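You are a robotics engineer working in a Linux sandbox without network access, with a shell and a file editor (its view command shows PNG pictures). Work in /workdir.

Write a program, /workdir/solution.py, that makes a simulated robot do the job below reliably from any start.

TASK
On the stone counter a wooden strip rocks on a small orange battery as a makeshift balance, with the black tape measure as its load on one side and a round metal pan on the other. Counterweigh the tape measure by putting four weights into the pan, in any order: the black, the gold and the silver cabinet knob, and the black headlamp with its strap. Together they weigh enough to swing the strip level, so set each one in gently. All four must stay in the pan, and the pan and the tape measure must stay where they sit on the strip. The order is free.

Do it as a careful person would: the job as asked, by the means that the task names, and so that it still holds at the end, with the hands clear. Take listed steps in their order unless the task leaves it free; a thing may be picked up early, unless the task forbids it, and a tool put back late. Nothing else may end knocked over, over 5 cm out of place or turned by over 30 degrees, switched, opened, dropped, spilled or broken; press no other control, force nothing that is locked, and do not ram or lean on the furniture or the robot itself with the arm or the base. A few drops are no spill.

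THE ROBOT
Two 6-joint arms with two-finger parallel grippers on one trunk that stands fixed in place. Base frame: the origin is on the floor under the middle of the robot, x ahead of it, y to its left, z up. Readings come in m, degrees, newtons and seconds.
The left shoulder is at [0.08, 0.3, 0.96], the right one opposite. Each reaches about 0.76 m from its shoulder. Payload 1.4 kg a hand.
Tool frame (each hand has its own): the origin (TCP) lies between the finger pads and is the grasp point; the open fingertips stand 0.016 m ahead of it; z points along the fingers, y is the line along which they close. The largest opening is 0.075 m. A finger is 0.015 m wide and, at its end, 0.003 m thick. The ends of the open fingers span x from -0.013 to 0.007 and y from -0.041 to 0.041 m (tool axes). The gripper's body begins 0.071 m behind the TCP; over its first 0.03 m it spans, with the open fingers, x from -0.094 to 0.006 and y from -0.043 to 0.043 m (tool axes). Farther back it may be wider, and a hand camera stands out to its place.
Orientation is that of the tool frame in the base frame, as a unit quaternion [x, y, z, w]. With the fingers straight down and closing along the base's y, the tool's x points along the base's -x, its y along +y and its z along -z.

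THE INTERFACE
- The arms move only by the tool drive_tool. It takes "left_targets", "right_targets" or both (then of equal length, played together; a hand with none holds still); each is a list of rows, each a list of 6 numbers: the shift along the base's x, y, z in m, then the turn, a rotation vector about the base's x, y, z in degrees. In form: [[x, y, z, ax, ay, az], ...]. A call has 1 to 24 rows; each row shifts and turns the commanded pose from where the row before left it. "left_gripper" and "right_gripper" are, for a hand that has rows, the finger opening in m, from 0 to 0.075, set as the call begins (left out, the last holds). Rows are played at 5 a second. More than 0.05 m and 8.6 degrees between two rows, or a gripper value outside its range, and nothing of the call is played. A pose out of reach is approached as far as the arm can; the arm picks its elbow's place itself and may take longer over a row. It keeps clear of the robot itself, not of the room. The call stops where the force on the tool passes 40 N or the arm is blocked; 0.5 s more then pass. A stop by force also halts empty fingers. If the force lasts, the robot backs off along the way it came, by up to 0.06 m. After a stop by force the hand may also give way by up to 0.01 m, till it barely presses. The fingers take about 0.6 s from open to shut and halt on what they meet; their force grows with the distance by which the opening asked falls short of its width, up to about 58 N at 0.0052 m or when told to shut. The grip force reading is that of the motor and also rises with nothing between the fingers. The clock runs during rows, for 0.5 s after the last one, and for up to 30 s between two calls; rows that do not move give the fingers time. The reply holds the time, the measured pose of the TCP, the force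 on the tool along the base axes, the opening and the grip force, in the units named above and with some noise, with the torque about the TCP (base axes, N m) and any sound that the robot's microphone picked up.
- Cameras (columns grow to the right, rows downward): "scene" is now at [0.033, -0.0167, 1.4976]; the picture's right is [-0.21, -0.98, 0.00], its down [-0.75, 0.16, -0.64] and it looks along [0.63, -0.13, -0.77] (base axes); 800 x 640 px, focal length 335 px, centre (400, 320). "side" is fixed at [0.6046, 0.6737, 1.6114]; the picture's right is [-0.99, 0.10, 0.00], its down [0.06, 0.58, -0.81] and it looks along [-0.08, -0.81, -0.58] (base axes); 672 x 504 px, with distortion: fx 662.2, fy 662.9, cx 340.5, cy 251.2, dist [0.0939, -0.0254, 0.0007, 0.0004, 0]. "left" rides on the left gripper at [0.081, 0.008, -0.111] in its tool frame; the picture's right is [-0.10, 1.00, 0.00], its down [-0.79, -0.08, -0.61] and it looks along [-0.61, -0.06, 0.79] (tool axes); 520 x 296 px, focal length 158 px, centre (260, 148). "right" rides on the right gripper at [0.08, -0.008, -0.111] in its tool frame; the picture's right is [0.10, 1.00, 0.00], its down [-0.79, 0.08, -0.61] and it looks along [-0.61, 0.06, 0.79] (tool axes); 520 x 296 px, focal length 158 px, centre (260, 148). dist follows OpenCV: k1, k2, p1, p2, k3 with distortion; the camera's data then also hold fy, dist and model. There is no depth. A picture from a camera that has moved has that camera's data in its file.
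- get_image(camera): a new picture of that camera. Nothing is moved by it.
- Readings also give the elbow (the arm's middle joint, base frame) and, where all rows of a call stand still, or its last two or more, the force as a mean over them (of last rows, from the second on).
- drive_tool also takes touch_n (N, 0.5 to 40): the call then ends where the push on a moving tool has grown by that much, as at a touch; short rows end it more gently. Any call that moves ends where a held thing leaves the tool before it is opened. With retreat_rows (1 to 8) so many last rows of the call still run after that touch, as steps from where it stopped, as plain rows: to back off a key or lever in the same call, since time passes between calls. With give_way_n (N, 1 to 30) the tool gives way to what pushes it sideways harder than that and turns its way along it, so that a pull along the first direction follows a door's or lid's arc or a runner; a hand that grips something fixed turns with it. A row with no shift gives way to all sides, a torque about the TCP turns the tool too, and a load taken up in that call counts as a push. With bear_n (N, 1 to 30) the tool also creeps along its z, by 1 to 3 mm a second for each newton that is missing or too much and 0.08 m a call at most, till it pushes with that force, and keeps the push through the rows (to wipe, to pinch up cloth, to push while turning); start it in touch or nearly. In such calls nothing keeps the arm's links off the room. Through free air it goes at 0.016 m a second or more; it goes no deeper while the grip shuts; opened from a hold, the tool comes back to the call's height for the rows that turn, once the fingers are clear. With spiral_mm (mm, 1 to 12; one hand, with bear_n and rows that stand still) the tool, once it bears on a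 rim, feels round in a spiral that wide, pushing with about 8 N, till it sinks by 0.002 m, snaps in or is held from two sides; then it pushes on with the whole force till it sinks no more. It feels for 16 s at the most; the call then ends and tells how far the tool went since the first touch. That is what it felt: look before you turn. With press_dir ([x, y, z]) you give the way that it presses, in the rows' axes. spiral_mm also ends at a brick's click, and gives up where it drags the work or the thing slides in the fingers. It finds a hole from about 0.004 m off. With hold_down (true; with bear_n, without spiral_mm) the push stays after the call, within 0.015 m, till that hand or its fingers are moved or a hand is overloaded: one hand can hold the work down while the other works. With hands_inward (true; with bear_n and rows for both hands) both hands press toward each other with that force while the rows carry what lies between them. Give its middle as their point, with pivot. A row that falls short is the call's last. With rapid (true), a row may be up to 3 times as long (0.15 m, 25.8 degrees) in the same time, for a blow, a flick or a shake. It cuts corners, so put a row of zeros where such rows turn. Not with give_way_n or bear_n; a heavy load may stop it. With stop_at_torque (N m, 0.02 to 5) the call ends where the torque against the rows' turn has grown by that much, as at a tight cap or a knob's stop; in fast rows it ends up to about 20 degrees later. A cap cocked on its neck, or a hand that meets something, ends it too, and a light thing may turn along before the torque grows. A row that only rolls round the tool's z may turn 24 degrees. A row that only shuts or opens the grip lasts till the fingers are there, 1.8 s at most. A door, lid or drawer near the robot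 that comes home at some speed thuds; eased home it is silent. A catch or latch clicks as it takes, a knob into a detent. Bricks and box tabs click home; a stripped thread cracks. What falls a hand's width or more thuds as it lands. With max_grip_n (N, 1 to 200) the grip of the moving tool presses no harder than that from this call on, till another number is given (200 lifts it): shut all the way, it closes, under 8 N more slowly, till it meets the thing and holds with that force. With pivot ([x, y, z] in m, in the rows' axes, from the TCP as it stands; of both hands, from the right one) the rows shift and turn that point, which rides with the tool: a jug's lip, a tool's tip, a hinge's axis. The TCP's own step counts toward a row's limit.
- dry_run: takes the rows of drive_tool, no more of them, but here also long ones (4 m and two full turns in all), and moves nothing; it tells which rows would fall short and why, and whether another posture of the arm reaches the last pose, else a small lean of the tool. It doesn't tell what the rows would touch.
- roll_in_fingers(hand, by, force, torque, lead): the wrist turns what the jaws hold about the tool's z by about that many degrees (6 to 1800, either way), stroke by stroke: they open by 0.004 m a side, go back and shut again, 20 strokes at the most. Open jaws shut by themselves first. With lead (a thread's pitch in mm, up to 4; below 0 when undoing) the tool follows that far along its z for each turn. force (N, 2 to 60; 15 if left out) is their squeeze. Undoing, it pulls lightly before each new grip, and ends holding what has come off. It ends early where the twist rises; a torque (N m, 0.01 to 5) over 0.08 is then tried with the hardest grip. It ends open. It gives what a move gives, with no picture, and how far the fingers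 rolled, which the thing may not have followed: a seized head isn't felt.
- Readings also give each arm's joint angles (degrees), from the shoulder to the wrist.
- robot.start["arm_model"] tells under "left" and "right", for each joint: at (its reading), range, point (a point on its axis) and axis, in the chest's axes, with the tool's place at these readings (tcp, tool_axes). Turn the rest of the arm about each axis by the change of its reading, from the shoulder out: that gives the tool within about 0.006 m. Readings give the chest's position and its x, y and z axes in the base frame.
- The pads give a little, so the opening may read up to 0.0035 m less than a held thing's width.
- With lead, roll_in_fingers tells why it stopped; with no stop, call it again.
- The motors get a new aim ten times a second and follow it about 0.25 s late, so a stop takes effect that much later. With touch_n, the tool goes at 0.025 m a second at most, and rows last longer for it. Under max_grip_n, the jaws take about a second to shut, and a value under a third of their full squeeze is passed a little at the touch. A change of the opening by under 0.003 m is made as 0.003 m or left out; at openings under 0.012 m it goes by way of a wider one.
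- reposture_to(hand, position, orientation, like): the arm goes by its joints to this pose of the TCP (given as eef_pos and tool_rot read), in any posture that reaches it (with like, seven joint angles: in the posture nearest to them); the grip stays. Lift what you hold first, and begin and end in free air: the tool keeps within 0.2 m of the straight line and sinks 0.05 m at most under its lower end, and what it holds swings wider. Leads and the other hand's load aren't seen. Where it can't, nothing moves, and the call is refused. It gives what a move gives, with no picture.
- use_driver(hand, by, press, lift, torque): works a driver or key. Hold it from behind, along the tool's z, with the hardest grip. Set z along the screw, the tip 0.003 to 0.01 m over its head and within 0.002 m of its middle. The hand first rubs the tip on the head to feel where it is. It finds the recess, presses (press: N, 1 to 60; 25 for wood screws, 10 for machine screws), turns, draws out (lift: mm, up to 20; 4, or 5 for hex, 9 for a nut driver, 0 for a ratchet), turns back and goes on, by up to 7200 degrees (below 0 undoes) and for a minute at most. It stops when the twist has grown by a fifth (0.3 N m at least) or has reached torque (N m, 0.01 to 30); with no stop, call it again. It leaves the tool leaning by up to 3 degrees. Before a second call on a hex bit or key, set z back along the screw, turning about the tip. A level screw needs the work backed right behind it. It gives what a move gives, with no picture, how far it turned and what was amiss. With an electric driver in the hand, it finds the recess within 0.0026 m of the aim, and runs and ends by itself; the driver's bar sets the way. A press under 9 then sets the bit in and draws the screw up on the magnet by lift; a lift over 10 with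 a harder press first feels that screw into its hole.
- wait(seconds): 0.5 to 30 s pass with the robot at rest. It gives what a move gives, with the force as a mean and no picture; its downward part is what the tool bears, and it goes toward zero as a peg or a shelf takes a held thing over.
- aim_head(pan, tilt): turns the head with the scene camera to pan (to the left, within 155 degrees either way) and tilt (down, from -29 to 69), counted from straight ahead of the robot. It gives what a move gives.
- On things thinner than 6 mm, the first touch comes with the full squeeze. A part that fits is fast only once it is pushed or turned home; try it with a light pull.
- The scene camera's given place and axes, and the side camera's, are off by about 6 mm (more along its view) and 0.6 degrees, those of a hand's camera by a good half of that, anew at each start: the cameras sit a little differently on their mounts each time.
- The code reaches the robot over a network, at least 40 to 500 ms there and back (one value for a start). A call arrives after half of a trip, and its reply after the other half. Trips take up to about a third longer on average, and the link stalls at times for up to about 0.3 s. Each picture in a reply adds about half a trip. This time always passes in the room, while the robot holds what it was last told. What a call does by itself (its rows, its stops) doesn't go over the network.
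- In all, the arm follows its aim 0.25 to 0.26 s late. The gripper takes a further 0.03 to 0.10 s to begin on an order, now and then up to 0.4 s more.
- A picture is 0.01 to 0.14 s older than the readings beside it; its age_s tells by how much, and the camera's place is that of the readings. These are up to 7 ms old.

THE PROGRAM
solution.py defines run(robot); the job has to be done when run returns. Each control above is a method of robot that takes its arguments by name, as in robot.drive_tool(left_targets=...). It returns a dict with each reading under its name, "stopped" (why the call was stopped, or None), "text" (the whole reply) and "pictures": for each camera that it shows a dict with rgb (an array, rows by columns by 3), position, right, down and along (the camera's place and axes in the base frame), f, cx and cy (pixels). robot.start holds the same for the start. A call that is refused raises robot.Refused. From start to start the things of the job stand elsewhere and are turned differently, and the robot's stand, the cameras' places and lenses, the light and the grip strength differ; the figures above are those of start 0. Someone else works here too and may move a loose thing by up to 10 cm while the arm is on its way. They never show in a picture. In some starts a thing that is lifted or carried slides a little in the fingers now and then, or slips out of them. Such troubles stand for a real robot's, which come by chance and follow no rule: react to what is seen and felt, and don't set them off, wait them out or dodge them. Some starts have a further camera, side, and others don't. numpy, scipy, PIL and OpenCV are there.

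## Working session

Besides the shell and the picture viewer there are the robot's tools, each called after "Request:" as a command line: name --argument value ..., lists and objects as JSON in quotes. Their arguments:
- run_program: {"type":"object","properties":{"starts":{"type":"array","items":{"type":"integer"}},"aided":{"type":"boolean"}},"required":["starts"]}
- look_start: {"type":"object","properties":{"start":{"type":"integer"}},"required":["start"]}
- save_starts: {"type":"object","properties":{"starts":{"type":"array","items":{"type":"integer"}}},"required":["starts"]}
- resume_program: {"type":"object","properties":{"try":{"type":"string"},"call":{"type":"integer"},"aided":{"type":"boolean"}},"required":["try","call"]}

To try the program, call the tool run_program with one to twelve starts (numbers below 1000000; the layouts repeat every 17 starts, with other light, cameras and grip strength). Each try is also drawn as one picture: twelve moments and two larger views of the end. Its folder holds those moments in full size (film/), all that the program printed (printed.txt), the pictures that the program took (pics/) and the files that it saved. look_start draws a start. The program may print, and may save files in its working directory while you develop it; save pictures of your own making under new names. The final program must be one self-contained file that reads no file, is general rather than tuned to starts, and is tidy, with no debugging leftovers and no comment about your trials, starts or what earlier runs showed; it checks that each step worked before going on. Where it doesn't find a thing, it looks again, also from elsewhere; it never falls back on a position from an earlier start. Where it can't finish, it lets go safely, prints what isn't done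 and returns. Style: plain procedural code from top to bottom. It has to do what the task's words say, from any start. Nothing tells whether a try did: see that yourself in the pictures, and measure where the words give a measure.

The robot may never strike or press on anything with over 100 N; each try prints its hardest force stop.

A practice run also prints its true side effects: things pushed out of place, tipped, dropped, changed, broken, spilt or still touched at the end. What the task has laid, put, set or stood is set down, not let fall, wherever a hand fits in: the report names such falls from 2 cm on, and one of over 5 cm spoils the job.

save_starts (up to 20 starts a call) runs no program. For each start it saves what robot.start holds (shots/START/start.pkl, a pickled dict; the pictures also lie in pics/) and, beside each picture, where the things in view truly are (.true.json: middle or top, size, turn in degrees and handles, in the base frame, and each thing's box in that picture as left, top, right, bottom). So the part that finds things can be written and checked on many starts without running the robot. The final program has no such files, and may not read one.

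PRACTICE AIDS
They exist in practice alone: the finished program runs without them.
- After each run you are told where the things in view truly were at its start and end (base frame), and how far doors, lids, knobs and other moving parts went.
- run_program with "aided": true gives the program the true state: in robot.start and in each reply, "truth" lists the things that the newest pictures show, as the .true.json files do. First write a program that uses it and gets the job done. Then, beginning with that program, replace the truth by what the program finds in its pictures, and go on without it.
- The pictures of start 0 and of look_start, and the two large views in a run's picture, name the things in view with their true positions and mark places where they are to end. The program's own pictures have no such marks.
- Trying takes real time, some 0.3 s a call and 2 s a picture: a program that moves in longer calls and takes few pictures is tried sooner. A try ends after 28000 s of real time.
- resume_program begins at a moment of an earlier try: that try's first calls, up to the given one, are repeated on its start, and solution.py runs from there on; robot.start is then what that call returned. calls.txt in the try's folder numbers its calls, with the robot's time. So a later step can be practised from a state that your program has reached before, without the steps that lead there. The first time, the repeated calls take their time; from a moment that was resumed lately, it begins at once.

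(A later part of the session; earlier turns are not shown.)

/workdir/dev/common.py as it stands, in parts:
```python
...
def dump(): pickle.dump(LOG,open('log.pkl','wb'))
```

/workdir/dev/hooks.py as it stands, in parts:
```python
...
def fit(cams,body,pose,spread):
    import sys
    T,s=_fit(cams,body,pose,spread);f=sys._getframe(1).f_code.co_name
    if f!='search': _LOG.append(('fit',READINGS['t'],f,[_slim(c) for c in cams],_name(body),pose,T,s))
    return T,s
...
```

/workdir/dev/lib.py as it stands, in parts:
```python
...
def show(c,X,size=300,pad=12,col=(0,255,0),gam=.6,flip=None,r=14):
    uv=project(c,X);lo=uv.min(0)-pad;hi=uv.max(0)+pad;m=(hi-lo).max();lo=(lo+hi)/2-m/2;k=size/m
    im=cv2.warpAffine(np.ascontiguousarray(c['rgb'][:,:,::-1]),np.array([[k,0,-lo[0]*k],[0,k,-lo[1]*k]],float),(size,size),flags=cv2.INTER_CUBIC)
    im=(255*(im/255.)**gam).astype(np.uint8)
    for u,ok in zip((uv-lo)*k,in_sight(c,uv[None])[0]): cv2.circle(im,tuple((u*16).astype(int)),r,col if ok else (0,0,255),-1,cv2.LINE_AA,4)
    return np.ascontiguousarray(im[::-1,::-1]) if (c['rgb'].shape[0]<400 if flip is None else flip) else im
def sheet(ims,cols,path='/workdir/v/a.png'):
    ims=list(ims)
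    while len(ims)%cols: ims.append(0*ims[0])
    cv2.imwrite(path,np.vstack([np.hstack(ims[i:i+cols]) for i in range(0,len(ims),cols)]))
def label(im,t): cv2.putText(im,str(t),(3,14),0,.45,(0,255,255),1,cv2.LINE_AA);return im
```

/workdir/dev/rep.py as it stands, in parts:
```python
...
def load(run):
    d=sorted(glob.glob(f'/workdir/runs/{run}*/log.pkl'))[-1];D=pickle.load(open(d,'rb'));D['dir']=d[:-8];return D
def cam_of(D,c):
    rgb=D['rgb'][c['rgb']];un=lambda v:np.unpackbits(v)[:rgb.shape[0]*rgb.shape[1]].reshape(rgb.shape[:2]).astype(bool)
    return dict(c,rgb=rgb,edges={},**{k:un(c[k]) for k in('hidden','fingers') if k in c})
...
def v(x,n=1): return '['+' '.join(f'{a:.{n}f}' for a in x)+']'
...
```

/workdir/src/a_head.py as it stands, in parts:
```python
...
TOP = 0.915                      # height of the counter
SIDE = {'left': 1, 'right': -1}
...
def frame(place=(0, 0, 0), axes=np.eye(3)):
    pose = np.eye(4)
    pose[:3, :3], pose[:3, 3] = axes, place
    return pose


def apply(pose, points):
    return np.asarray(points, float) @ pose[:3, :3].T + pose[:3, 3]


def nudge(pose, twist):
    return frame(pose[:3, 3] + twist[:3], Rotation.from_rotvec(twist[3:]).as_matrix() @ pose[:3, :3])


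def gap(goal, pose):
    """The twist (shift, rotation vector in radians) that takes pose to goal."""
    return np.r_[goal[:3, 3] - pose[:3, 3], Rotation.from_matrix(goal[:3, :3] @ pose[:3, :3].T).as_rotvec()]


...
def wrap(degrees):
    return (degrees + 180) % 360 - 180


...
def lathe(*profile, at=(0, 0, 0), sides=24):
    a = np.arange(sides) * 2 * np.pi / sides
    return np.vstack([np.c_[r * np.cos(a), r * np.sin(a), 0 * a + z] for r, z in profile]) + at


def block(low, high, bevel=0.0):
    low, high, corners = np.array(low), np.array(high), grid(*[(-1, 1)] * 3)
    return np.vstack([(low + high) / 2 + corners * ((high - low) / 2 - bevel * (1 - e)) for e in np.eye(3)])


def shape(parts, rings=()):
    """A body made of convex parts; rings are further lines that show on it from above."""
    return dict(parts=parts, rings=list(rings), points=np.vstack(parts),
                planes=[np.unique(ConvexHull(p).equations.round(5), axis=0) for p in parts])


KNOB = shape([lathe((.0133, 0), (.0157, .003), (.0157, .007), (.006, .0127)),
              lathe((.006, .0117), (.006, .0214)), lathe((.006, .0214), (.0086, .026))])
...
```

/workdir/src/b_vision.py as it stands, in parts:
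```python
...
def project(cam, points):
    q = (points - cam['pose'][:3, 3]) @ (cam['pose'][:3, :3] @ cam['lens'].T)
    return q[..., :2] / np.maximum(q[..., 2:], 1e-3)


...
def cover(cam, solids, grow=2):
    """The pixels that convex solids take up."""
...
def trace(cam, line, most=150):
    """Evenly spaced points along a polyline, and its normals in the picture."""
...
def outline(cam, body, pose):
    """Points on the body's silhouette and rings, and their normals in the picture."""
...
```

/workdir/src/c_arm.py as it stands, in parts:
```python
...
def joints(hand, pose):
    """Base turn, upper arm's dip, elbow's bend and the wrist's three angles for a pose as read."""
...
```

View /workdir/runs/013_start18/film.png

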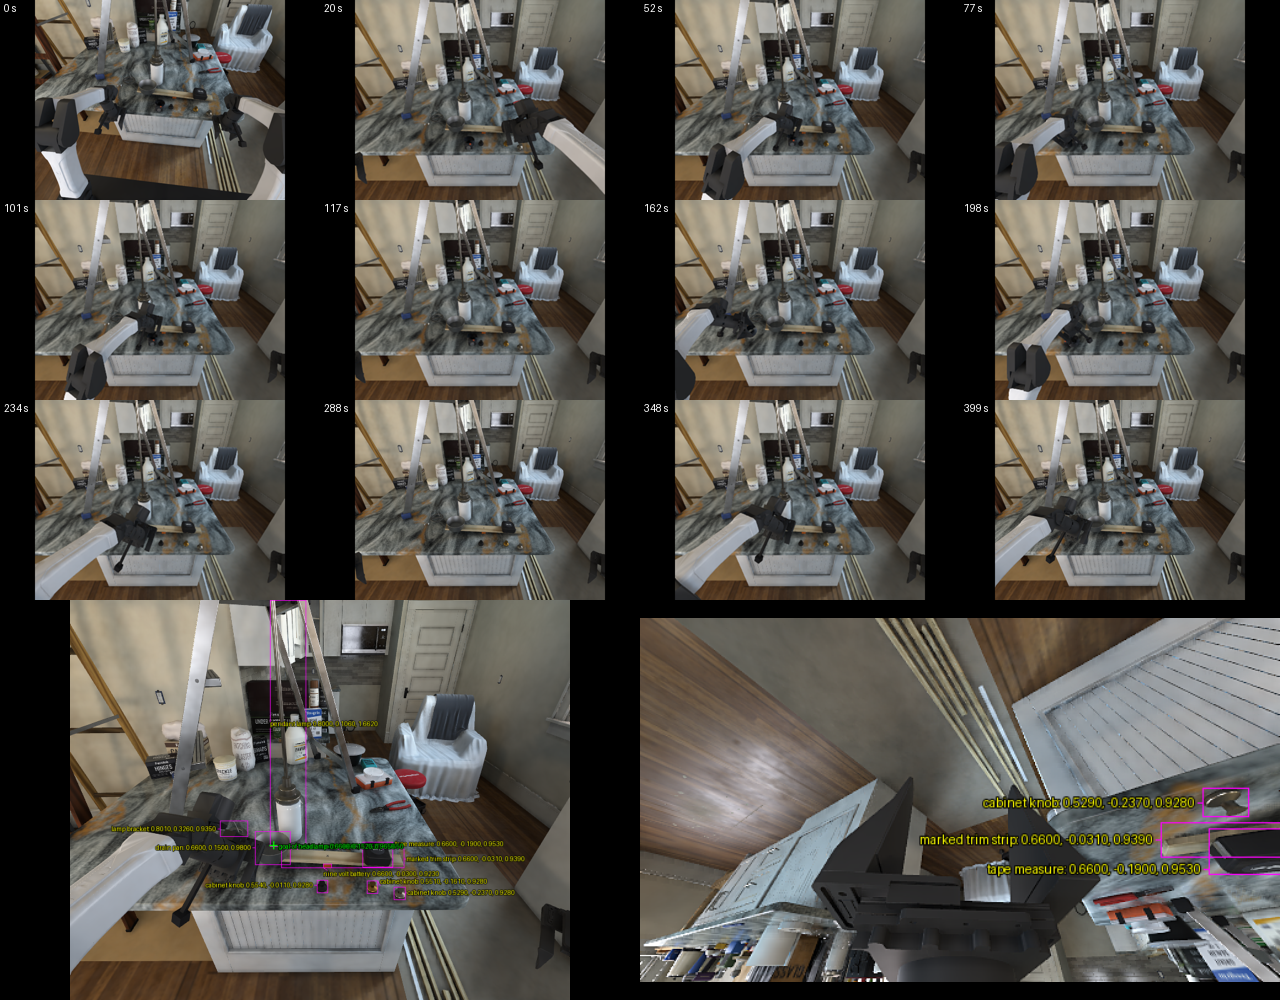

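```bash
cd /workdir; cat > dev/t20.py <<'E'
exec(open('/workdir/dev/rep.py').read().split("if __name__")[0])
def skew(v): return np.array([[0,-v[2],v[1]],[v[2],0,-v[0]],[-v[1],v[0],0]])
def jac(hand,R):
    q=joints(hand,R);return np.linalg.inv(np.radians(np.array([wrap(joints(hand,nudge(R,d))-q) for d in np.eye(6)*1e-4]).T/1e-4)),q
seqs=[]
for d in sorted(glob.glob('/workdir/runs/01[1-9]*/log.pkl')):
    D=pickle.load(open(d,'rb'))
    for h in SIDE:
        L=[(e[1],e[7],e[5],e[6]) for e in D['log'] if e[0]=='look' and e[2]==h and e[3]['agree']>=60]
        if len(L)>3: seqs.append((d.split('/')[-2],h,L))
pickle.dump(seqs,open('/workdir/dev/seqs.pkl','wb'))
if __name__=='__main__':
  for n,h,L in seqs:
    if n in sys.argv[1:] and h=='left':
        for t,R,W,w in L:
            J,q=jac(h,R);print(f'{t:.0f}',v(q,0),v(gap(W,R)*U),v(np.degrees(np.linalg.solve(J,gap(W,R)))))
E
python3 dev/t20.py 013_start18 | head -24;python3 dev/t20.py 013_start22 | head -22
```

```text
28 [-22 -78 63 71 -1 1] [-20.2 2.4 9.2 -2.6 -2.0 0.7] [-0.2 -7.0 7.6 -3.5 -0.9 -1.7]
49 [-25 -53 47 52 -1 4] [-19.5 3.7 9.1 -2.7 -2.3 0.4] [-0.2 -9.0 14.4 -8.6 -0.7 -1.5]
52 [-26 -40 30 60 1 1] [-21.4 4.6 7.2 -2.9 -1.9 0.5] [-0.1 -13.5 24.2 -13.6 -0.9 -1.6]
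58 [-26 -35 26 62 2 -0] [-21.4 4.7 6.0 -2.8 -1.9 0.7] [-0.1 -15.6 29.0 -16.3 -0.9 -1.7]
63 [-26 -36 26 62 2 -0] [-21.7 4.9 5.5 -2.7 -1.9 0.7] [-0.2 -15.6 29.0 -16.2 -0.7 -1.7]
91 [-25 -35 24 62 -1 -2] [-22.0 5.2 6.3 -2.8 -2.0 0.7] [-0.1 -17.6 32.9 -18.3 -0.8 -1.7]
101 [-26 -38 25 61 4 -3] [-21.6 4.9 6.7 -2.8 -1.8 0.5] [-0.1 -15.7 28.8 -15.9 -0.8 -1.6]
121 [-15 -75 61 72 -3 8] [-19.2 4.3 9.2 -2.4 -2.4 0.9] [0.5 -7.3 8.2 -3.9 -1.2 -1.2]
139 [-31 -43 33 58 31 -33] [-21.6 0.8 6.5 -3.2 -2.0 0.1] [-0.7 -11.3 19.6 -10.6 -0.7 -2.1]
142 [-32 -41 35 55 34 -31] [-21.0 1.9 5.8 -3.4 -2.1 0.3] [-0.6 -10.9 19.3 -10.7 -0.7 -2.3]
149 [-32 -37 35 54 32 -28] [-21.0 1.7 5.1 -3.3 -2.2 0.4] [-0.7 -11.3 20.5 -11.7 -0.6 -2.2]
154 [-32 -39 35 54 32 -28] [-21.4 0.4 4.8 -3.4 -2.2 0.2] [-0.8 -11.0 19.9 -11.3 -0.6 -2.2]
167 [7 -52 51 76 -52 82] [-19.8 12.1 6.3 -1.1 -2.4 0.6] [2.2 -7.1 11.2 -4.8 -1.8 1.8]
179 [8 -38 26 94 -51 81] [-20.3 9.5 4.7 -1.0 -2.5 0.6] [1.8 -13.2 24.0 -11.9 -1.4 1.5]
192 [-5 -57 47 80 26 -68] [-16.7 4.8 5.8 -2.1 -3.3 1.0] [1.0 -8.7 13.1 -7.5 -1.7 -0.7]
195 [-9 -31 10 102 30 -68] [-3.1 2.4 21.2 -2.6 -7.3 1.3] [0.7 -30.1 54.1 -31.2 -1.4 -1.0]
234 [-32 -73 60 70 12 -4] [-20.9 -0.4 7.7 -3.3 -1.6 0.7] [-1.0 -6.8 8.0 -3.8 -0.7 -2.5]
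267 [-21 -71 55 74 1 2] [-19.7 2.5 8.4 -2.8 -2.1 0.8] [-0.1 -7.6 9.4 -4.7 -1.1 -1.7]
301 [-14 -74 59 74 -3 8] [-18.9 4.3 8.6 -2.4 -2.5 0.9] [0.6 -7.4 8.7 -4.3 -1.3 -1.2]
334 [-28 -66 48 77 4 -4] [-20.1 0.6 7.6 -2.9 -1.7 1.0] [-0.7 -7.8 10.5 -5.4 -0.7 -2.3]
366 [-21 -72 56 74 1 2] [-19.0 2.0 8.7 -2.7 -2.2 0.8] [-0.1 -7.4 9.0 -4.6 -1.0 -1.7]
399 [-15 -75 60 74 -3 8] [-19.3 3.8 8.7 -2.4 -2.4 0.9] [0.5 -7.3 8.3 -4.0 -1.3 -1.2]
25 [-19 -76 60 71 -2 3] [-3.2 11.6 2.7 0.4 -1.0 0.7] [1.1 -2.3 2.6 -1.1 0.4 0.8]
44 [-24 -66 70 35 1 -2] [-4.1 12.9 2.5 0.0 -0.7 0.5] [1.1 -2.5 3.4 -1.5 -0.3 0.7]
46 [-24 -63 71 34 2 -2] [-3.2 12.7 2.1 0.1 -0.7 0.7] [1.1 -2.3 3.2 -1.5 -0.1 0.6]
50 [-24 -60 71 34 2 -2] [-2.5 12.5 2.2 0.2 -0.8 0.5] [1.1 -2.2 3.2 -1.7 -0.1 0.7]
56 [-24 -62 71 34 2 -2] [-2.5 12.4 0.9 0.2 -0.5 0.6] [1.1 -1.9 2.9 -1.3 -0.1 0.6]
60 [-11 -45 37 78 44 -65] [-1.1 6.8 2.4 0.3 -1.3 -0.0] [0.6 -2.8 4.9 -4.1 0.3 1.1]
68 [-12 -49 41 77 44 -68] [-1.1 9.5 1.6 0.1 -1.2 0.1] [1.0 -2.7 4.8 -4.1 -0.0 1.3]
80 [3 -52 37 83 -26 57] [-1.4 14.9 3.8 1.0 -0.3 0.7] [1.5 -0.3 -0.5 0.9 0.6 1.2]
83 [2 -43 32 84 -27 57] [-0.5 16.6 2.6 1.0 -0.5 1.0] [1.6 -0.6 0.4 0.2 0.8 1.0]
94 [1 -42 33 83 -27 57] [-0.2 16.4 2.0 1.0 -0.5 0.9] [1.6 -0.7 0.7 -0.1 0.7 1.0]
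99 [1 -43 33 83 -27 57] [-0.4 16.0 1.6 1.0 -0.3 0.9] [1.5 -0.5 0.4 0.2 0.8 1.0]
103 [3 -53 48 62 2 -3] [-2.4 10.5 2.6 0.2 -0.7 0.2] [1.2 -1.4 1.9 -1.3 -0.5 1.0]
111 [2 -58 53 60 2 -5] [-2.8 12.5 3.3 0.3 -0.8 0.5] [1.4 -1.4 1.8 -1.2 -0.3 0.9]
118 [6 -70 82 19 -18 12] [-3.3 12.2 2.0 -0.0 -0.4 0.4] [1.6 -0.7 0.8 -0.2 -1.0 0.6]
121 [6 -67 82 17 -16 12] [-3.5 13.3 2.5 0.1 -0.4 0.7] [1.6 -0.9 0.9 -0.3 -0.8 0.6]
127 [5 -63 81 17 -16 10] [-2.7 14.2 2.3 0.1 -0.4 0.8] [1.7 -0.7 0.8 -0.4 -0.7 0.5]
132 [5 -65 81 17 -16 10] [-3.3 14.3 1.5 -0.0 -0.5 0.6] [1.8 -0.8 1.1 -0.6 -1.0 0.6]
135 [-6 -67 84 18 -7 3] [-3.2 12.8 1.7 0.0 -0.5 0.5] [1.5 -1.3 1.7 -0.9 -0.8 0.7]
139 [-15 -41 24 47 4 2] [-5.6 11.7 -0.7 -0.0 -1.1 0.6] [0.9 -6.3 12.5 -7.3 -0.2 0.4]
154 [-15 -43 24 47 5 -0] [-4.5 11.9 -0.6 0.0 -0.8 0.6] [0.9 -5.3 10.4 -5.9 -0.2 0.4]
161 [-37 -48 46 31 3 -3] [-5.8 10.9 -0.6 0.2 -0.3 0.3] [0.4 -3.4 6.1 -2.8 0.0 0.4]
164 [-36 -43 45 30 4 -3] [-5.8 11.1 0.4 0.1 -0.7 0.2] [0.4 -3.8 7.1 -3.8 0.1 0.5]
```

```bash
cd /workdir; python3 dev/rep.py 013_start21 228 268 "look fit note text move" | cut -c1-140; echo; python3 dev/rep.py 013_start22 255 340 "look fit note text"| grep -v "PAN 0.[01]" | cut -c1-140
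```

```text
228     move r [537 -218 999] [-1.4 0.9 0.4] [-6.9, -1.9, -2.4]
228 look r 387 [0.5 -1.9 -0.4 -0.0 0.1 0.1] at [538 -220 998] h10 t52 w40.0
228   fit see_weight KNOB 0.20 [7.2 0.5 0.0 0.0 0.0 0.0]
231     move r [552 -217 983] [4.1 0.3 7.2] [-6.4, -1.8, -1.8]
231 look r 445 [0.1 -0.8 0.1 0.0 -0.0 -0.3] at [552 -218 983] h10 t50 w40.0
231   fit see_weight KNOB 0.24 [0.9 0.3 0.0 0.0 0.0 0.0]
234     move r [551 -218 979] [2.6 -0.1 2.5] [1.0, -0.4, 2.5]
235     move r [547 -219 974] [-1.7 -1.4 -2.7] [5.4, 1.8, 0.3]
236     move r [549 -217 975] [0.5 0.4 1.0] [-4.9, -1.1, 0.1]
237     move r [550 -217 955] [0.5 0.4 -0.9] [-5.7, -1.0, -0.5]
239     move r [550 -217 946] [0.3 -0.1 -0.8] [2.3, 0.7, 0.2]
240     move r [551 -217 946] [1.0 -0.3 2.3] [-5.9, -2.4, -0.8]
240 look r 509 [0.4 0.5 0.3 0.0 0.1 0.1] at [551 -217 946] h10 t46 w40.0
240   fit see_weight KNOB 0.26 [-7.5 -1.3 0.0 0.0 0.0 0.0]
240 NOTE miss [-10.4  -0.3  -2.6]
243     move r [551 -216 976] [-0.2 0.4 0.1] [6.4, 0.7, 0.5]
244     move r [540 -220 975] [-0.3 -1.5 -0.7] [7.6, 1.5, 1.0]
244 look r 454 [-0.4 1.5 -0.9 -0.1 0.0 0.2] at [540 -219 974] h10 t49 w40.0
244   fit see_weight KNOB 0.22 [9.1 3.1 0.0 0.0 0.0 0.0]
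247     move r [550 -215 972] [0.3 0.4 -1.5] [-5.0, -2.3, -0.1]
248     move r [550 -215 955] [-0.1 0.4 0.1] [-2.4, -1.4, -0.8]
250     move r [551 -214 947] [0.6 0.4 0.5] [-7.4, -1.1, -2.4]
250     move r [551 -214 944] [0.3 0.5 0.7] [-5.5, -1.8, -0.3]
250 look r 497 [0.4 -1.9 1.1 0.1 -0.2 -0.4] at [551 -216 945] h10 t45 w40.0
250   fit see_weight KNOB 0.24 [-8.5 -2.9 0.0 0.0 0.0 0.0]
250 NOTE miss [-10.2  -1.   -1.8]
254     move r [551 -216 978] [0.1 -0.6 2.7] [2.9, 0.1, -2.3]
255     move r [540 -218 973] [-0.9 0.4 -2.3] [3.6, 0.1, -1.2]
255 look r 459 [-0.4 1.0 -0.8 -0.0 0.2 0.1] at [540 -217 972] h10 t49 w40.0
255   fit see_weight KNOB 0.20 [8.3 1.9 0.0 0.0 0.0 0.0]
258     move r [549 -218 970] [-1.2 -1.0 -2.5] [-3.1, -1.0, -0.4]
259     move r [550 -216 969] [-0.1 0.9 -1.1] [4.6, 0.6, 1.9]
261     move r [550 -215 953] [-0.2 0.4 -0.2] [-6.6, -0.5, -1.1]
262     move r [549 -216 944] [-0.4 -0.4 -1.4] [-0.6, -0.2, -0.2]
262 look r 497 [0.2 1.0 0.5 -0.0 -0.1 0.1] at [549 -215 945] h10 t46 w40.0
262   fit see_weight KNOB 0.25 [-9.1 -1.7 0.0 0.0 0.0 0.0]
262 NOTE miss [-9.2 -2.1 -1.3]
265     move r [550 -215 978] [0.3 0.0 2.6] [2.0, 0.6, -1.1]
265 NOTE TROUBLE the hand does not settle round the knob

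256 NOTE width 0.0167
257 look r 319 [-0.4 0.1 -2.2 -0.1 0.1 -0.0] at [566 -253 961] h9 t47 w16.7
257   fit see_hold KNOB 0.35 [-1.1 0.2 -0.4 -0.2 -5.5 0.8]
261 look r 312 [6.8 -6.9 1.5 -0.0 0.0 -0.3] at [570 -76 966] h28 t42 w16.7
261   fit see_hold KNOB 0.30 [0.2 0.0 -0.1 -1.8 0.2 1.2]
268 look r 277 [0.0 -0.1 -1.8 -0.2 -0.1 -0.1] at [562 -66 988] h28 t44 w36.6
268   fit see_weight KNOB 0.22 [-1.3 -1.2 0.0 0.0 0.0 0.0]
268 NOTE step left knob pan
280 look l 106 [-4.2 1.5 1.5 0.7 0.9 -0.4] at [553 -59 997] h-41 t60 w39.4
280   fit see_weight KNOB 0.18 [0.3 -5.6 0.0 0.0 0.0 0.0]
280 NOTE TROUBLE the knob is not seen where it was
293 look r 279 [-1.1 2.6 3.1 -0.8 0.0 0.1] at [460 -108 1064] h10 t35 w74.7
301 look l 322 [3.9 1.3 -2.0 0.0 -1.1 0.2] at [472 207 1059] h-22 t36 w74.4
301   fit see_pan PAN 0.37 [3.0 1.8 0.7 0.0 0.0 0.0]
301   fit see_pan PAN 0.29 [7.8 -1.3 9.5 0.0 0.0 0.0]
301 NOTE found knob 0.19 [746.7 203.7 915.0 0.0 -0.0 -0.9]
301 NOTE TROUBLE there is no room to take the knob
318 look r 231 [-1.3 4.3 0.9 1.0 -0.2 -0.0] at [461 -207 1061] h10 t35 w74.7
326 look l 322 [-0.4 -0.8 -0.7 -0.2 -0.0 -0.1] at [462 102 1057] h-22 t34 w74.4
326   fit see_pan PAN 0.37 [-0.4 -0.5 0.8 0.0 0.0 0.0]
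326   fit see_pan PAN 0.24 [7.9 -3.0 6.6 0.0 0.0 0.0]
326 NOTE found knob 0.16 [741.0 160.8 915.0 0.0 -0.0 -0.9]
337   fit see_pan PAN 0.37 [1.4 0.9 -1.7 0.0 0.0 0.0]
337   fit see_pan PAN 0.31 [10.6 -1.7 2.9 0.0 0.0 0.0]
337   fit see_pan PAN 0.27 [18.6 -3.0 4.7 0.0 0.0 0.0]
337 NOTE TROUBLE the strip is not level
```

```bash
cd /workdir; cat > dev/t21.py <<'E'
exec(open('/workdir/dev/rep.py').read().split("if __name__")[0])
ims=[]
for run,t0,t1 in (('013_start21',225,245),('013_start22',235,282),('013_start17',250,340),('013_start19',180,215)):
    D=load(run)
    for e in D['log']:
        if e[0]=='fit' and t0<=e[1]<=t1 and e[4]=='KNOB' and len(ims)<24:
            c=cam_of(D,e[3][-1]);ims.append(label(show(c,outline(c,KNOB,e[6])[0][::2],230,r=9,gam=.8),f'{run[-2:]} {e[1]:.0f} {e[2][4:]} {e[7]:.2f}'))
sheet(ims,6)
E
python3 dev/t21.py
```

```text
(no output)
```

View /workdir/v/a.png

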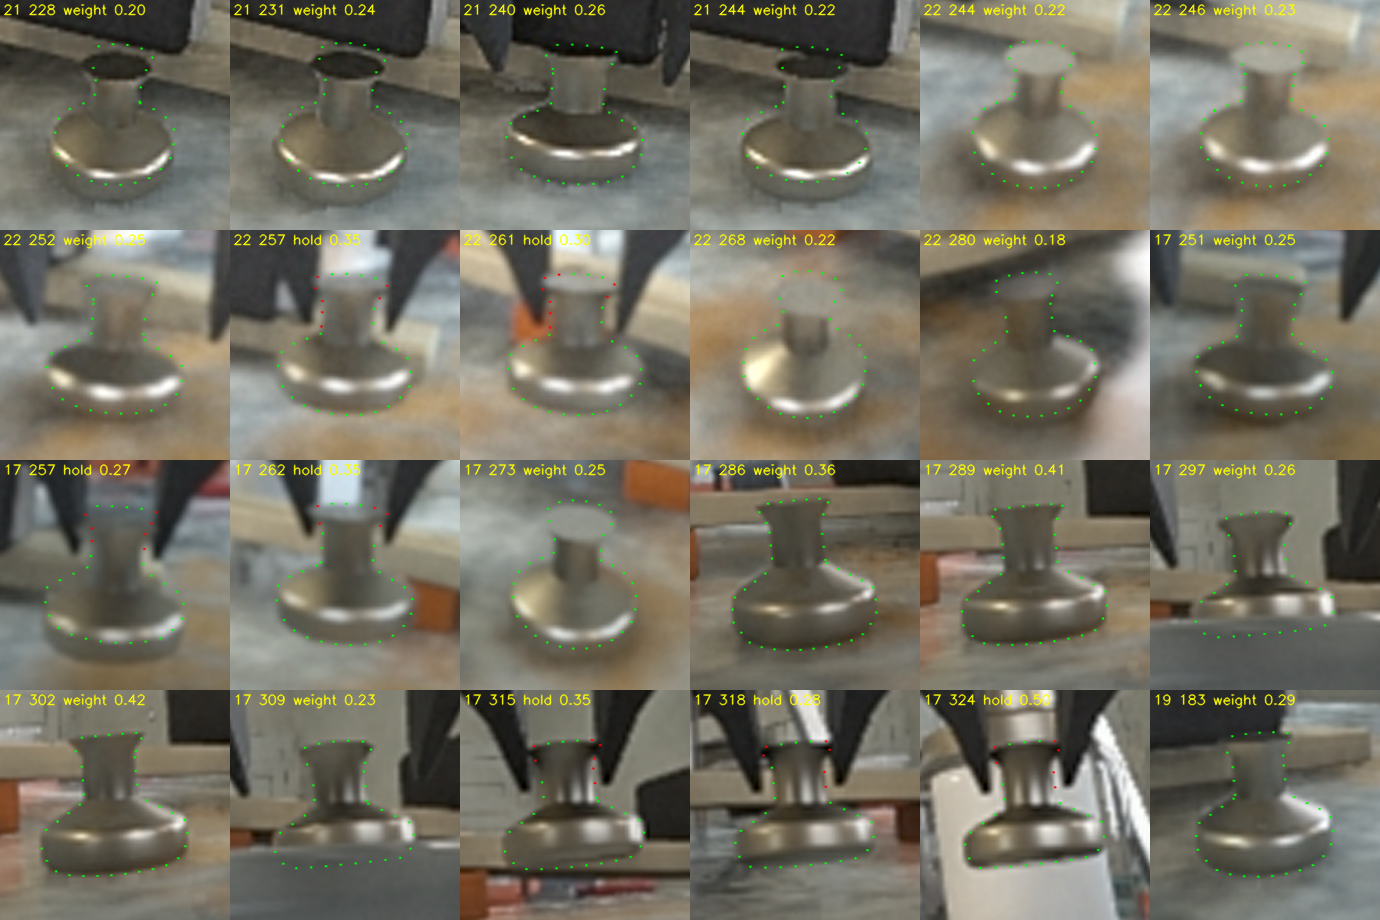

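```bash
cd /workdir; cat > dev/t22.py <<'E'
exec(open('/workdir/dev/rep.py').read().split("if __name__")[0])
# data set of close knob views with reference positions
out=[]
for d in sorted(glob.glob('/workdir/runs/01[1-9]*/log.pkl')):
    D=pickle.load(open(d,'rb'));T=None;items=[];pairs=[]
    for e in D['log']:
        if e[0]=='truth': T=e[3]
        if e[0]=='fit' and e[2]=='see_weight' and T:
            nm='knob' if e[4]=='KNOB' else 'headlamp';c=[(norm(np.array(t['centre'][:2])-e[6][:2,3]),t['centre'][:2]) for t in T if nm in t['name']]
            if not c or min(c)[0]>.035: continue
            p=np.array(min(c)[1])
            if e[7]>(.38 if nm=='knob' else .33): pairs.append((p,e[6][:2,3]))
            if nm=='knob': items.append((e,p))
    if len(pairs)<4: continue
    P=np.array([a for a,b in pairs]);Q=np.array([b for a,b in pairs]);m=P.mean(0);z=(P-m)@[1,1j];w=(Q-P)@[1,1j]
    t=np.median(w.real)+1j*np.median(w.imag);k=(np.conj(z)*(w-t)).sum()/((abs(z)**2).sum()+.02)
    for e,p in items:
        r=t+k*((p-m)@[1,1j]);ref=p+[r.real,r.imag];c=cam_of(D,e[3][-1])
        out.append(dict(run=d.split('/')[-2],t=e[1],cam=c,ref=ref,fit=e[6],score=e[7],foot=D['scene']['foot'],edge=D['scene']['edge']))
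print(len(out));pickle.dump(out,open('/workdir/dev/knobs.pkl','wb'))
E
python3 dev/t22.py
cat > dev/t23.py <<'E'
exec(open('/workdir/dev/lib.py').read())
K=pickle.load(open('/workdir/dev/knobs.pkl','rb'))
def outline(cam, body, pose):
    loops = []
    for part in body['parts']:
        part = apply(pose, part)
        loops.append(part[cv2.convexHull(project(cam, part).astype(np.float32), returnPoints=False).ravel()])
    hulls = [project(cam, loop).astype(np.float32) for loop in loops]
    traces = []
    for k, loop in enumerate(loops + [apply(pose, ring) for ring in body['rings']]):
        points, normals = trace(cam, np.vstack([loop, loop[:1]]))
        depth = np.array([[cv2.pointPolygonTest(hull, pixel, True) for hull in hulls] for pixel in project(cam, points).tolist()])
        if k<len(loops): keep=(np.delete(depth, k, 1) < -.1).all(1)
        else:
            near=apply(inv(pose),points+.02*(cam['pose'][:3,3]-points))
            keep=(depth.max(1)>1)&np.all([(near@p[:,:3].T+p[:,3]).max(1)>0 for p in body['planes']],0)
        traces.append((points[keep], normals[keep]))
    return [np.vstack(column) for column in zip(*traces)]
for k in K:
    c=k['cam']
    if c['pose'][2,3]<TOP+.002: c['hidden']=c['hidden']|cover(c,[apply(k['foot'],block((k['edge'],-.4,-.04),(0,.5,0)))],1)
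variants={'none':[],'two':[(.0157,.0062),(.0138,.0085)],'two_low':[(.0157,.0055),(.0148,.008)],'one':[(.0157,.0062)],'two+top':[(.0157,.0062),(.0138,.0085),(.0086,.026)],'wide':[(.0157,.0055),(.013,.009)]}
if __name__=='__main__':
  for name in sys.argv[1:]:
    B=shape(KNOB['parts'],[lathe(r) for r in variants[name]]);rng=np.random.default_rng(1);res=[];false=[]
    for k in K:
        c=k['cam'];p0=frame(np.r_[k['ref']+rng.normal(0,.003,2),TOP]);p,s=fit([c],B,p0,(.005,.005,0,0,0,0))
        u=k['ref']-c['pose'][:2,3];u/=norm(u);d=p[:2,3]-k['ref'];res.append((d@u*1e3,(u[0]*d[1]-u[1]*d[0])*1e3,s,k['score']<.33))
        if len(res)%2==0: false.append(fit([c],B,frame(np.r_[k['ref']+np.array([-u[1],u[0]])*.042*rng.choice([-1,1]),TOP]),(.005,.005,0,0,0,0))[1])
    r=np.array(res)
    for sel,n in ((r[:,3]>0,'weak'),(r[:,3]==0,'strong')):
        a=r[sel];print(name,n,len(a),'along',np.percentile(a[:,0],[0,10,50,90,100]).round(1),'lat sd',a[:,1].std().round(1),'score',np.percentile(a[:,2],[0,10,50,90]).round(2))
    print('   false',np.percentile(false,[50,90,97,100]).round(2))
E
(python3 dev/t23.py none two two_low > /tmp/a.txt & python3 dev/t23.py one two+top wide > /tmp/b.txt; wait; cat /tmp/a.txt /tmp/b.txt)
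```

```text
124
one weak 75 along [-10.2  -2.   -0.4   5.    9.2] lat sd 1.4 score [0.12 0.23 0.3  0.33]
one strong 49 along [-2.9 -1.   0.6  1.6  2.6] lat sd 0.8 score [0.32 0.35 0.4  0.45]
   false [0.08 0.12 0.16 0.35]
two+top weak 75 along [-13.9  -2.2  -0.9   2.7   4.3] lat sd 1.4 score [0.11 0.25 0.34 0.37]
two+top strong 49 along [-2.9 -1.3  0.3  1.2  2.1] lat sd 0.8 score [0.28 0.32 0.36 0.4 ]
   false [0.09 0.17 0.18 0.32]
wide weak 75 along [-8.6 -2.8 -0.3  3.3  5.3] lat sd 1.4 score [0.16 0.2  0.24 0.28]
wide strong 49 along [-6.  -0.8  0.5  2.   3.9] lat sd 0.9 score [0.19 0.29 0.33 0.36]
   false [0.09 0.13 0.17 0.32]
```

```bash
cd /workdir; cat > dev/t24.py <<'E'
src=open('/workdir/dev/t20.py').read().split("seqs=[]")[0];exec(src)
seqs=pickle.load(open('/workdir/dev/seqs.pkl','rb'))
def feats(h,R):
    J,q=jac(h,R);p=R[:3,3]-(.6,0,.95);A=R[:3,:3];Z=np.zeros((3,3))
    world=np.block([[np.eye(3),-skew(p)],[Z,np.eye(3)]]);tl=np.block([[A,Z],[Z,A]])
    return np.hstack([world,tl,J])
data=[[(feats(h,R),gap(W,R),R,W) for t,R,W,w in L] for n,h,L in seqs]
def ev(name,pw,pt,pj,qw,qt,qj,noise):
    errs=[];jumps=[]
    for L in data:
        th=np.zeros(18);P=np.diag(np.r_[np.repeat(pw,3),np.repeat(pt,3),[pj]*6]**2);last=None
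        for F,y,R,W in L:
            if last is not None:
                g=gap(R,last);d=norm(g[:3])/.2+norm(g[3:])/1
                e=y-F@th;errs.append((d,norm(e[:3])*1e3,abs(e[2])*1e3,np.degrees(norm(e[3:]))))
                P=P+np.diag(np.r_[np.repeat(qw,3),np.repeat(qt,3),[qj]*6]**2)*(d+.3)
            S=F@P@F.T+np.diag(np.repeat(noise,3)**2);Kk=P@F.T@inv(S);th=th+Kk@(y-F@th);P=P-Kk@F@P;last=R
    e=np.array(errs);big=e[e[:,0]>.6];small=e[e[:,0]<=.6]
    print(f'{name:12s} big n={len(big)} pos',np.percentile(big[:,1],[50,90,98]).round(1),'z',np.percentile(big[:,2],[50,90,98]).round(1),'rot',np.percentile(big[:,3],[50,90,98]).round(1),'| small',np.percentile(small[:,1],[50,90]).round(1),np.percentile(small[:,3],[50,90]).round(1))
t=1e-7;n=(1e-5,1e-4)
ev('tool',(t,t),(.02,.05),t,(t,t),(.01,.02),t,n)
ev('world',(.02,.05),(t,t),t,(.01,.02),(t,t),t,n)
ev('w+t',(.012,.02),(.003,.02),t,(.002,.005),(.001,.005),t,n)
ev('w+t+j',(.012,.012),(.003,.01),.02,(.002,.003),(.001,.003),.002,n)
ev('w+j',(.012,.012),(t,t),.02,(.002,.005),(t,t),.002,n)
ev('w+t+j noisy',(.012,.012),(.003,.01),.02,(.001,.002),(.0005,.002),.001,(.0007,.002))
ev('w+t noisy',(.012,.02),(.003,.02),t,(.001,.003),(.0005,.002),t,(.0007,.002))
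ev('w+t noisy2',(.012,.03),(.002,.01),t,(.001,.003),(.0003,.002),t,(.0004,.001))
ev('w noisy',(.012,.03),(t,t),t,(.001,.003),(t,t),t,(.0004,.001))
E
python3 dev/t20.py; python3 dev/t24.py
```

```text
Traceback (most recent call last):
  File "/workdir/dev/t24.py", line 7, in <module>
    data=[[(feats(h,R),gap(W,R),R,W) for t,R,W,w in L] for n,h,L in seqs]
            ~~~~~^^^^^
  File "/workdir/dev/t24.py", line 4, in feats
    J,q=jac(h,R);p=R[:3,3]-(.6,0,.95);A=R[:3,:3];Z=np.zeros((3,3))
        ~~~^^^^^
  File "<string>", line 4, in jac
numpy.linalg.LinAlgError: Singular matrix
```

```bash
cd /workdir; sed -i 's/return np.linalg.inv(np.radians/return np.linalg.pinv(np.radians/' dev/t20.py; python3 dev/t24.py; python3 dev/t23.py none two 2>&1 | tail; cat /tmp/a.txt
```

```text
tool         big n=125 pos [ 4.4 15.3 26.3] z [ 1.5  4.8 11.7] rot [0.8 4.8 6.4] | small [1.4 3.2] [0.3 0.6]
world        big n=125 pos [ 6.8 14.  26. ] z [ 3.2 10.8 21.2] rot [0.9 2.8 5.7] | small [1.8 3.8] [0.3 0.6]
w+t          big n=125 pos [ 3.8  9.8 18.1] z [ 1.8  5.3 12.5] rot [0.7 2.3 4. ] | small [1.5 3.4] [0.3 0.6]
w+t+j        big n=125 pos [ 2.7  7.7 16.9] z [ 1.2  4.3 12. ] rot [0.5 1.  2.8] | small [1.3 2.8] [0.2 0.4]
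w+j          big n=125 pos [ 3.   7.8 17.6] z [ 1.2  4.5 12.8] rot [0.5 1.1 3.2] | small [1.3 2.8] [0.2 0.4]
w+t+j noisy  big n=125 pos [ 2.2  6.8 16.9] z [ 0.9  3.3 10.4] rot [0.4 1.  2.2] | small [1.2 2.8] [0.2 0.4]
w+t noisy    big n=125 pos [ 3.7 10.  18. ] z [ 1.8  5.  12.4] rot [0.7 2.2 4.3] | small [1.5 3.4] [0.2 0.6]
w+t noisy2   big n=125 pos [ 3.8 10.7 24.2] z [ 2.   6.4 17.1] rot [0.7 2.4 3.7] | small [1.5 3.4] [0.3 0.6]
w noisy      big n=125 pos [ 6.6 13.8 26.2] z [ 3.1 10.9 21.2] rot [0.9 2.7 5.5] | small [1.7 3.7] [0.3 0.6]
none weak 75 along [-14.2  -3.   -0.3   8.7  11.1] lat sd 2.5 score [0.1  0.19 0.24 0.29]
none strong 49 along [-2.9 -1.2  0.5  1.5  3.6] lat sd 0.8 score [0.34 0.36 0.42 0.5 ]
   false [0.08 0.11 0.15 0.4 ]
two weak 75 along [-14.4  -3.   -1.    3.1   5.4] lat sd 1.4 score [0.13 0.24 0.31 0.35]
two strong 49 along [-2.9 -1.3  0.3  1.2  2.1] lat sd 0.8 score [0.27 0.32 0.36 0.39]
   false [0.09 0.17 0.18 0.32]
```

```bash
cd /workdir; cat > dev/t25.py <<'E'
exec(open('/workdir/dev/t23.py').read().split("if __name__")[0])
B=shape(KNOB['parts'],[lathe(r) for r in variants['two+top']]);rng=np.random.default_rng(1);res=[]
for k in K:
    if k['score']>.33: continue
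    c=k['cam'];p0=frame(np.r_[k['ref']+rng.normal(0,.003,2),TOP]);p,s=fit([c],B,p0,(.005,.005,0,0,0,0))
    u=k['ref']-c['pose'][:2,3];u/=norm(u);d=p[:2,3]-k['ref'];res.append((norm(d)-.02*s,k,p,s,d@u*1e3))
res.sort(key=lambda r:-r[0])
sheet([label(show(k['cam'],outline(k['cam'],B,p)[0][::2],230,r=9,gam=.8),f"{k['run'][1:3]}{k['run'][-2:]} {k['t']:.0f} {s:.2f} {a:.1f} n{k['cam']['agree']}") for _,k,p,s,a in res[:18]],6)
E
python3 dev/t25.py
```

```text
(no output)
```

View /workdir/v/a.png

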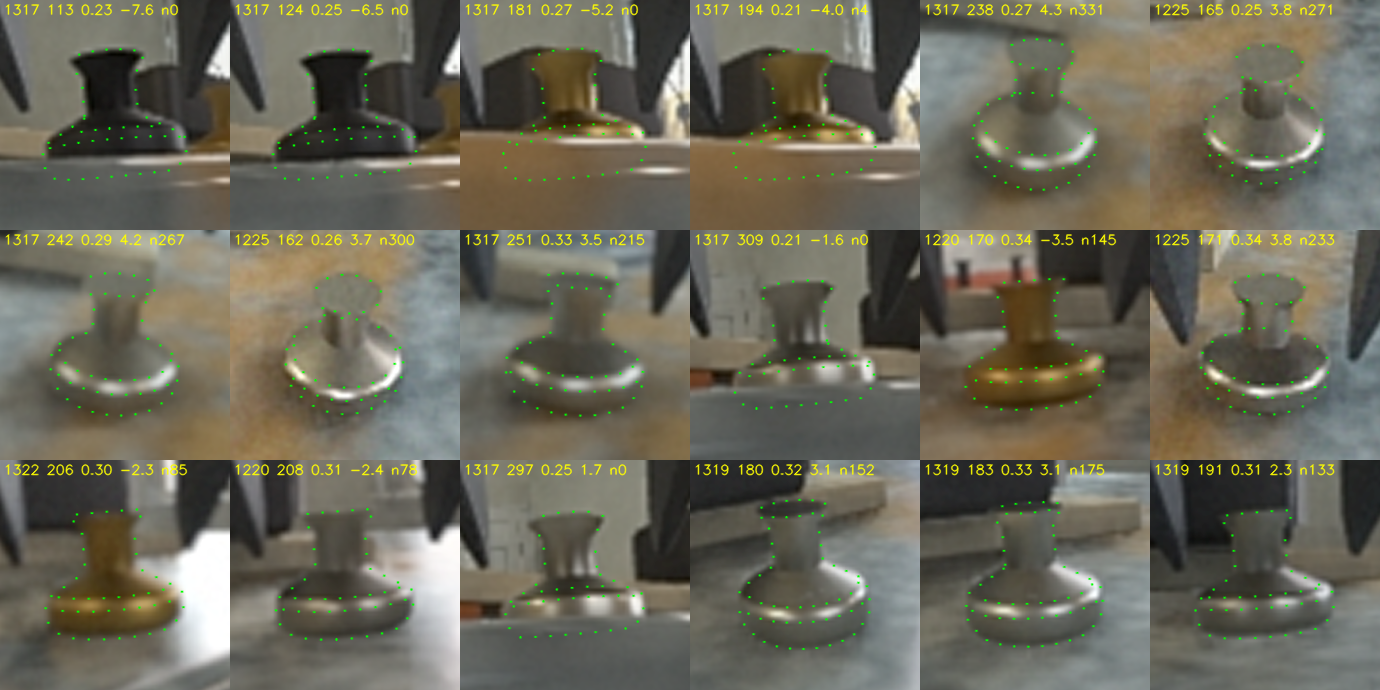

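```bash
cd /workdir; python3 dev/rep.py 013_start29 20 370 | grep -v "see_pan\|found knob" | cut -c1-130 | head -90; python3 dev/rep.py 013_start29 20 370 pic HEADLAMP
```

```text
28 look l 359 [11.0 2.5 11.2 -2.4 -2.4 2.1] at [539 100 1073] h-20 t38 w75.0
28 NOTE found headlamp 0.39 [628.0 5.8 915.0 -0.0 0.0 -173.0]
28 NOTE step left headlamp relay
46 look l 220 [0.8 1.0 -3.8 0.4 0.8 -0.1] at [639 11 983] h-23 t58 w75.0
46   fit see_weight HEADLAMP 0.34 [-0.2 -1.2 0.0 0.0 -0.0 -1.1]
50 look l 219 [0.8 0.7 0.0 -0.0 -0.3 0.2] at [645 5 975] h-24 t59 w75.0
50   fit see_weight HEADLAMP 0.33 [0.6 0.6 0.0 -0.0 0.0 0.5]
56 look l 101 [0.0 -0.2 -0.6 -0.1 -0.1 0.0] at [642 3 936] h-24 t55 w75.0
56   fit see_weight HEADLAMP 0.35 [1.1 0.9 0.0 -0.0 0.0 1.7]
56 NOTE miss [-0.9  4.2  1.6]
59 NOTE width 0.0636
61 look l 131 [-0.6 -0.3 -1.6 0.2 0.4 -0.2] at [639 3 942] h-24 t54 w63.6
61   fit see_hold HEADLAMP 0.32 [-3.2 0.1 -0.7 1.2 2.8 -0.6]
66 look l 344 [15.5 -5.0 -2.5 -3.0 -1.3 -0.5] at [626 270 983] h55 t59 w63.6
66   fit see_hold HEADLAMP 0.40 [-0.9 0.0 0.7 -0.4 -1.9 -0.7]
76 look l 205 [0.1 0.1 0.7 -0.1 -0.1 0.1] at [613 280 985] h57 t58 w74.6
76   fit see_weight HEADLAMP 0.33 [-1.7 -1.5 0.0 0.0 -0.0 -2.4]
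76 NOTE step left headlamp relay
86 look l 26 [-6.6 2.7 -2.3 3.0 -5.3 -1.5] at [603 278 990] h-66 t52 w74.6
86   fit see_weight HEADLAMP 0.08 [-3.6 3.1 0.0 -0.0 -0.0 -1.4]
86 NOTE TROUBLE the headlamp is not seen where it was
102 look r 258 [0.1 0.9 -0.2 -0.2 -0.0 0.2] at [529 -172 1063] h10 t35 w75.0
110 look l 291 [9.3 19.5 7.0 -3.1 -1.7 2.5] at [536 164 1064] h-19 t37 w74.6
110 NOTE found headlamp 0.31 [605.1 260.7 915.0 0.0 0.0 -99.4]
110 NOTE step left headlamp relay
130 look l 218 [16.0 -6.0 -3.3 -3.3 -0.9 -0.9] at [621 265 985] h49 t56 w74.6
130   fit see_weight HEADLAMP 0.32 [1.1 0.3 0.0 -0.0 0.0 3.6]
133 look l 224 [-0.0 1.7 -1.7 -0.5 0.0 0.6] at [610 279 973] h55 t56 w74.6
133   fit see_weight HEADLAMP 0.35 [0.9 0.6 0.0 -0.0 0.0 4.8]
139 look l 137 [0.4 -0.9 -0.9 -0.2 0.1 -0.1] at [608 272 938] h59 t55 w74.6
139   fit see_weight HEADLAMP 0.29 [-2.7 -1.6 0.0 0.0 -0.0 -5.5]
139 NOTE miss [-0.4  1.5 -0.1]
143 NOTE width 0.064
144 look l 227 [-0.3 -0.3 -0.2 0.2 0.0 0.1] at [608 272 949] h59 t56 w64.0
144   fit see_hold HEADLAMP 0.48 [-0.3 -0.2 0.5 0.2 1.0 -1.7]
147 look l 297 [-0.0 0.3 -0.1 -0.1 -0.1 -0.1] at [609 225 966] h54 t56 w64.0
147   fit see_hold HEADLAMP 0.49 [-0.7 0.2 0.0 -0.1 -0.0 -3.2]
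156 look l 199 [0.2 -0.9 -0.5 -0.1 0.2 -0.0] at [610 225 978] h56 t57 w74.8
156   fit see_weight HEADLAMP 0.33 [2.3 1.5 0.0 -0.0 0.0 4.3]
156 NOTE step left headlamp relay
167 look l 16 [0.0 0.0 0.0 0.0 0.0 0.0] at [610 223 1010] h-70 t52 w74.8
170 look l 29 [11.4 6.8 -0.6 1.6 -5.3 0.7] at [620 230 1039] h-69 t55 w74.8
170   fit see_weight HEADLAMP 0.38 [-3.2 -13.1 0.0 0.0 -0.0 -3.0]
172 look l 84 [3.4 15.8 4.2 0.1 -0.5 0.5] at [619 242 1030] h-70 t54 w74.8
172   fit see_weight HEADLAMP 0.37 [2.6 10.4 0.0 0.0 -0.0 -0.4]
186 look l 115 [-4.4 3.5 -1.6 -0.5 0.6 -0.7] at [605 226 930] h-75 t51 w74.8
186   fit see_weight HEADLAMP 0.39 [-0.9 4.2 0.0 0.0 -0.0 -1.7]
186 NOTE miss [0.3 5.3 8. ]
191 look l 147 [1.7 1.3 3.9 0.3 0.0 -0.3] at [606 227 975] h-75 t52 w74.8
191   fit see_weight HEADLAMP 0.20 [0.0 -2.0 0.0 -0.0 -0.0 -7.5]
191 NOTE TROUBLE the headlamp is not seen where it was
206 look r 191 [0.8 -1.4 0.6 0.4 0.1 -0.3] at [529 -275 1059] h10 t34 w75.0
215 look l 264 [23.4 -17.3 23.1 -5.3 -4.6 0.8] at [534 57 1063] h-17 t35 w74.8
215 NOTE found headlamp 0.33 [602.5 211.9 915.0 0.0 0.0 -100.8]
215 NOTE step left headlamp relay
235 look l 16 [0.0 0.0 0.0 0.0 0.0 0.0] at [605 227 1020] h-71 t54 w74.8
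238 look l 7 [0.0 0.0 0.0 0.0 0.0 0.0] at [604 226 1026] h-71 t55 w74.8
240 look l 1 [0.0 0.0 0.0 0.0 0.0 0.0] at [601 226 1056] h-71 t56 w74.8
242 NOTE TROUBLE the left hand does not find its place over the counter
256 look r 234 [-0.5 -0.7 -0.3 -0.2 -0.0 -0.0] at [528 -221 1060] h10 t35 w75.0
265 look l 291 [-5.9 8.3 -22.5 2.2 2.7 0.7] at [524 102 1041] h-21 t31 w74.8
265 NOTE found headlamp 0.32 [602.5 211.1 915.0 0.0 0.0 -103.2]
265 NOTE step left headlamp relay
284 look l 204 [4.3 15.3 -5.8 3.0 -2.2 0.2] at [610 239 985] h-73 t50 w74.8
284   fit see_weight HEADLAMP 0.31 [0.7 -0.9 0.0 -0.0 -0.0 -0.7]
288 look l 17 [0.0 0.0 0.0 0.0 0.0 0.0] at [605 223 969] h-74 t51 w74.8
288   fit see_weight HEADLAMP 0.12 [-10.7 -2.0 0.0 0.0 0.0 0.6]
288 NOTE TROUBLE the headlamp is not seen where it was
303 look r 270 [0.3 0.9 -0.1 -0.1 -0.1 0.2] at [529 -172 1060] h10 t35 w75.0
311 look l 319 [10.3 -10.8 2.9 -3.0 -1.0 0.8] at [537 136 1064] h-21 t36 w74.8
311 NOTE found headlamp 0.25 [602.4 211.0 915.0 0.0 0.0 -102.8]
311 NOTE step left headlamp relay
327 look l 208 [2.8 13.7 -6.3 2.9 -1.7 0.3] at [608 235 988] h-73 t49 w74.8
327   fit see_weight HEADLAMP 0.31 [-0.2 0.1 0.0 -0.0 -0.0 -1.0]
330 look l 274 [1.7 3.0 5.1 -0.0 -1.1 -0.0] at [608 227 969] h-74 t51 w74.8
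330   fit see_weight HEADLAMP 0.33 [0.5 -1.1 0.0 -0.0 -0.0 -0.7]
336 look l 207 [-4.4 -0.2 -4.6 0.1 0.6 0.0] at [602 220 934] h-74 t50 w74.8
336   fit see_weight HEADLAMP 0.37 [-1.1 3.1 0.0 0.0 0.0 1.8]
336 NOTE miss [-4.3  4.9  4.4]
340 NOTE width 0.0644
343.0 TEXT stopped in row 3 (left hand): the held thing left the tool; the commanded pose is now the measured one []
343 NOTE TROUBLE the left hand was stopped: stopped in row 3 (left hand): the held thing left the tool; the commanded pose is now 
357 look r 190 [-0.4 0.4 -0.5 0.3 0.4 0.1] at [529 -274 1060] h10 t34 w75.0
366 look l 12 [0.0 0.0 0.0 0.0 0.0 0.0] at [507 77 1037] h-17 t28 w74.6
366 NOTE found headlamp 0.15 [595.1 224.3 915.0 0.0 0.0 -159.1]
366 NOTE TROUBLE the headlamp was not found
```

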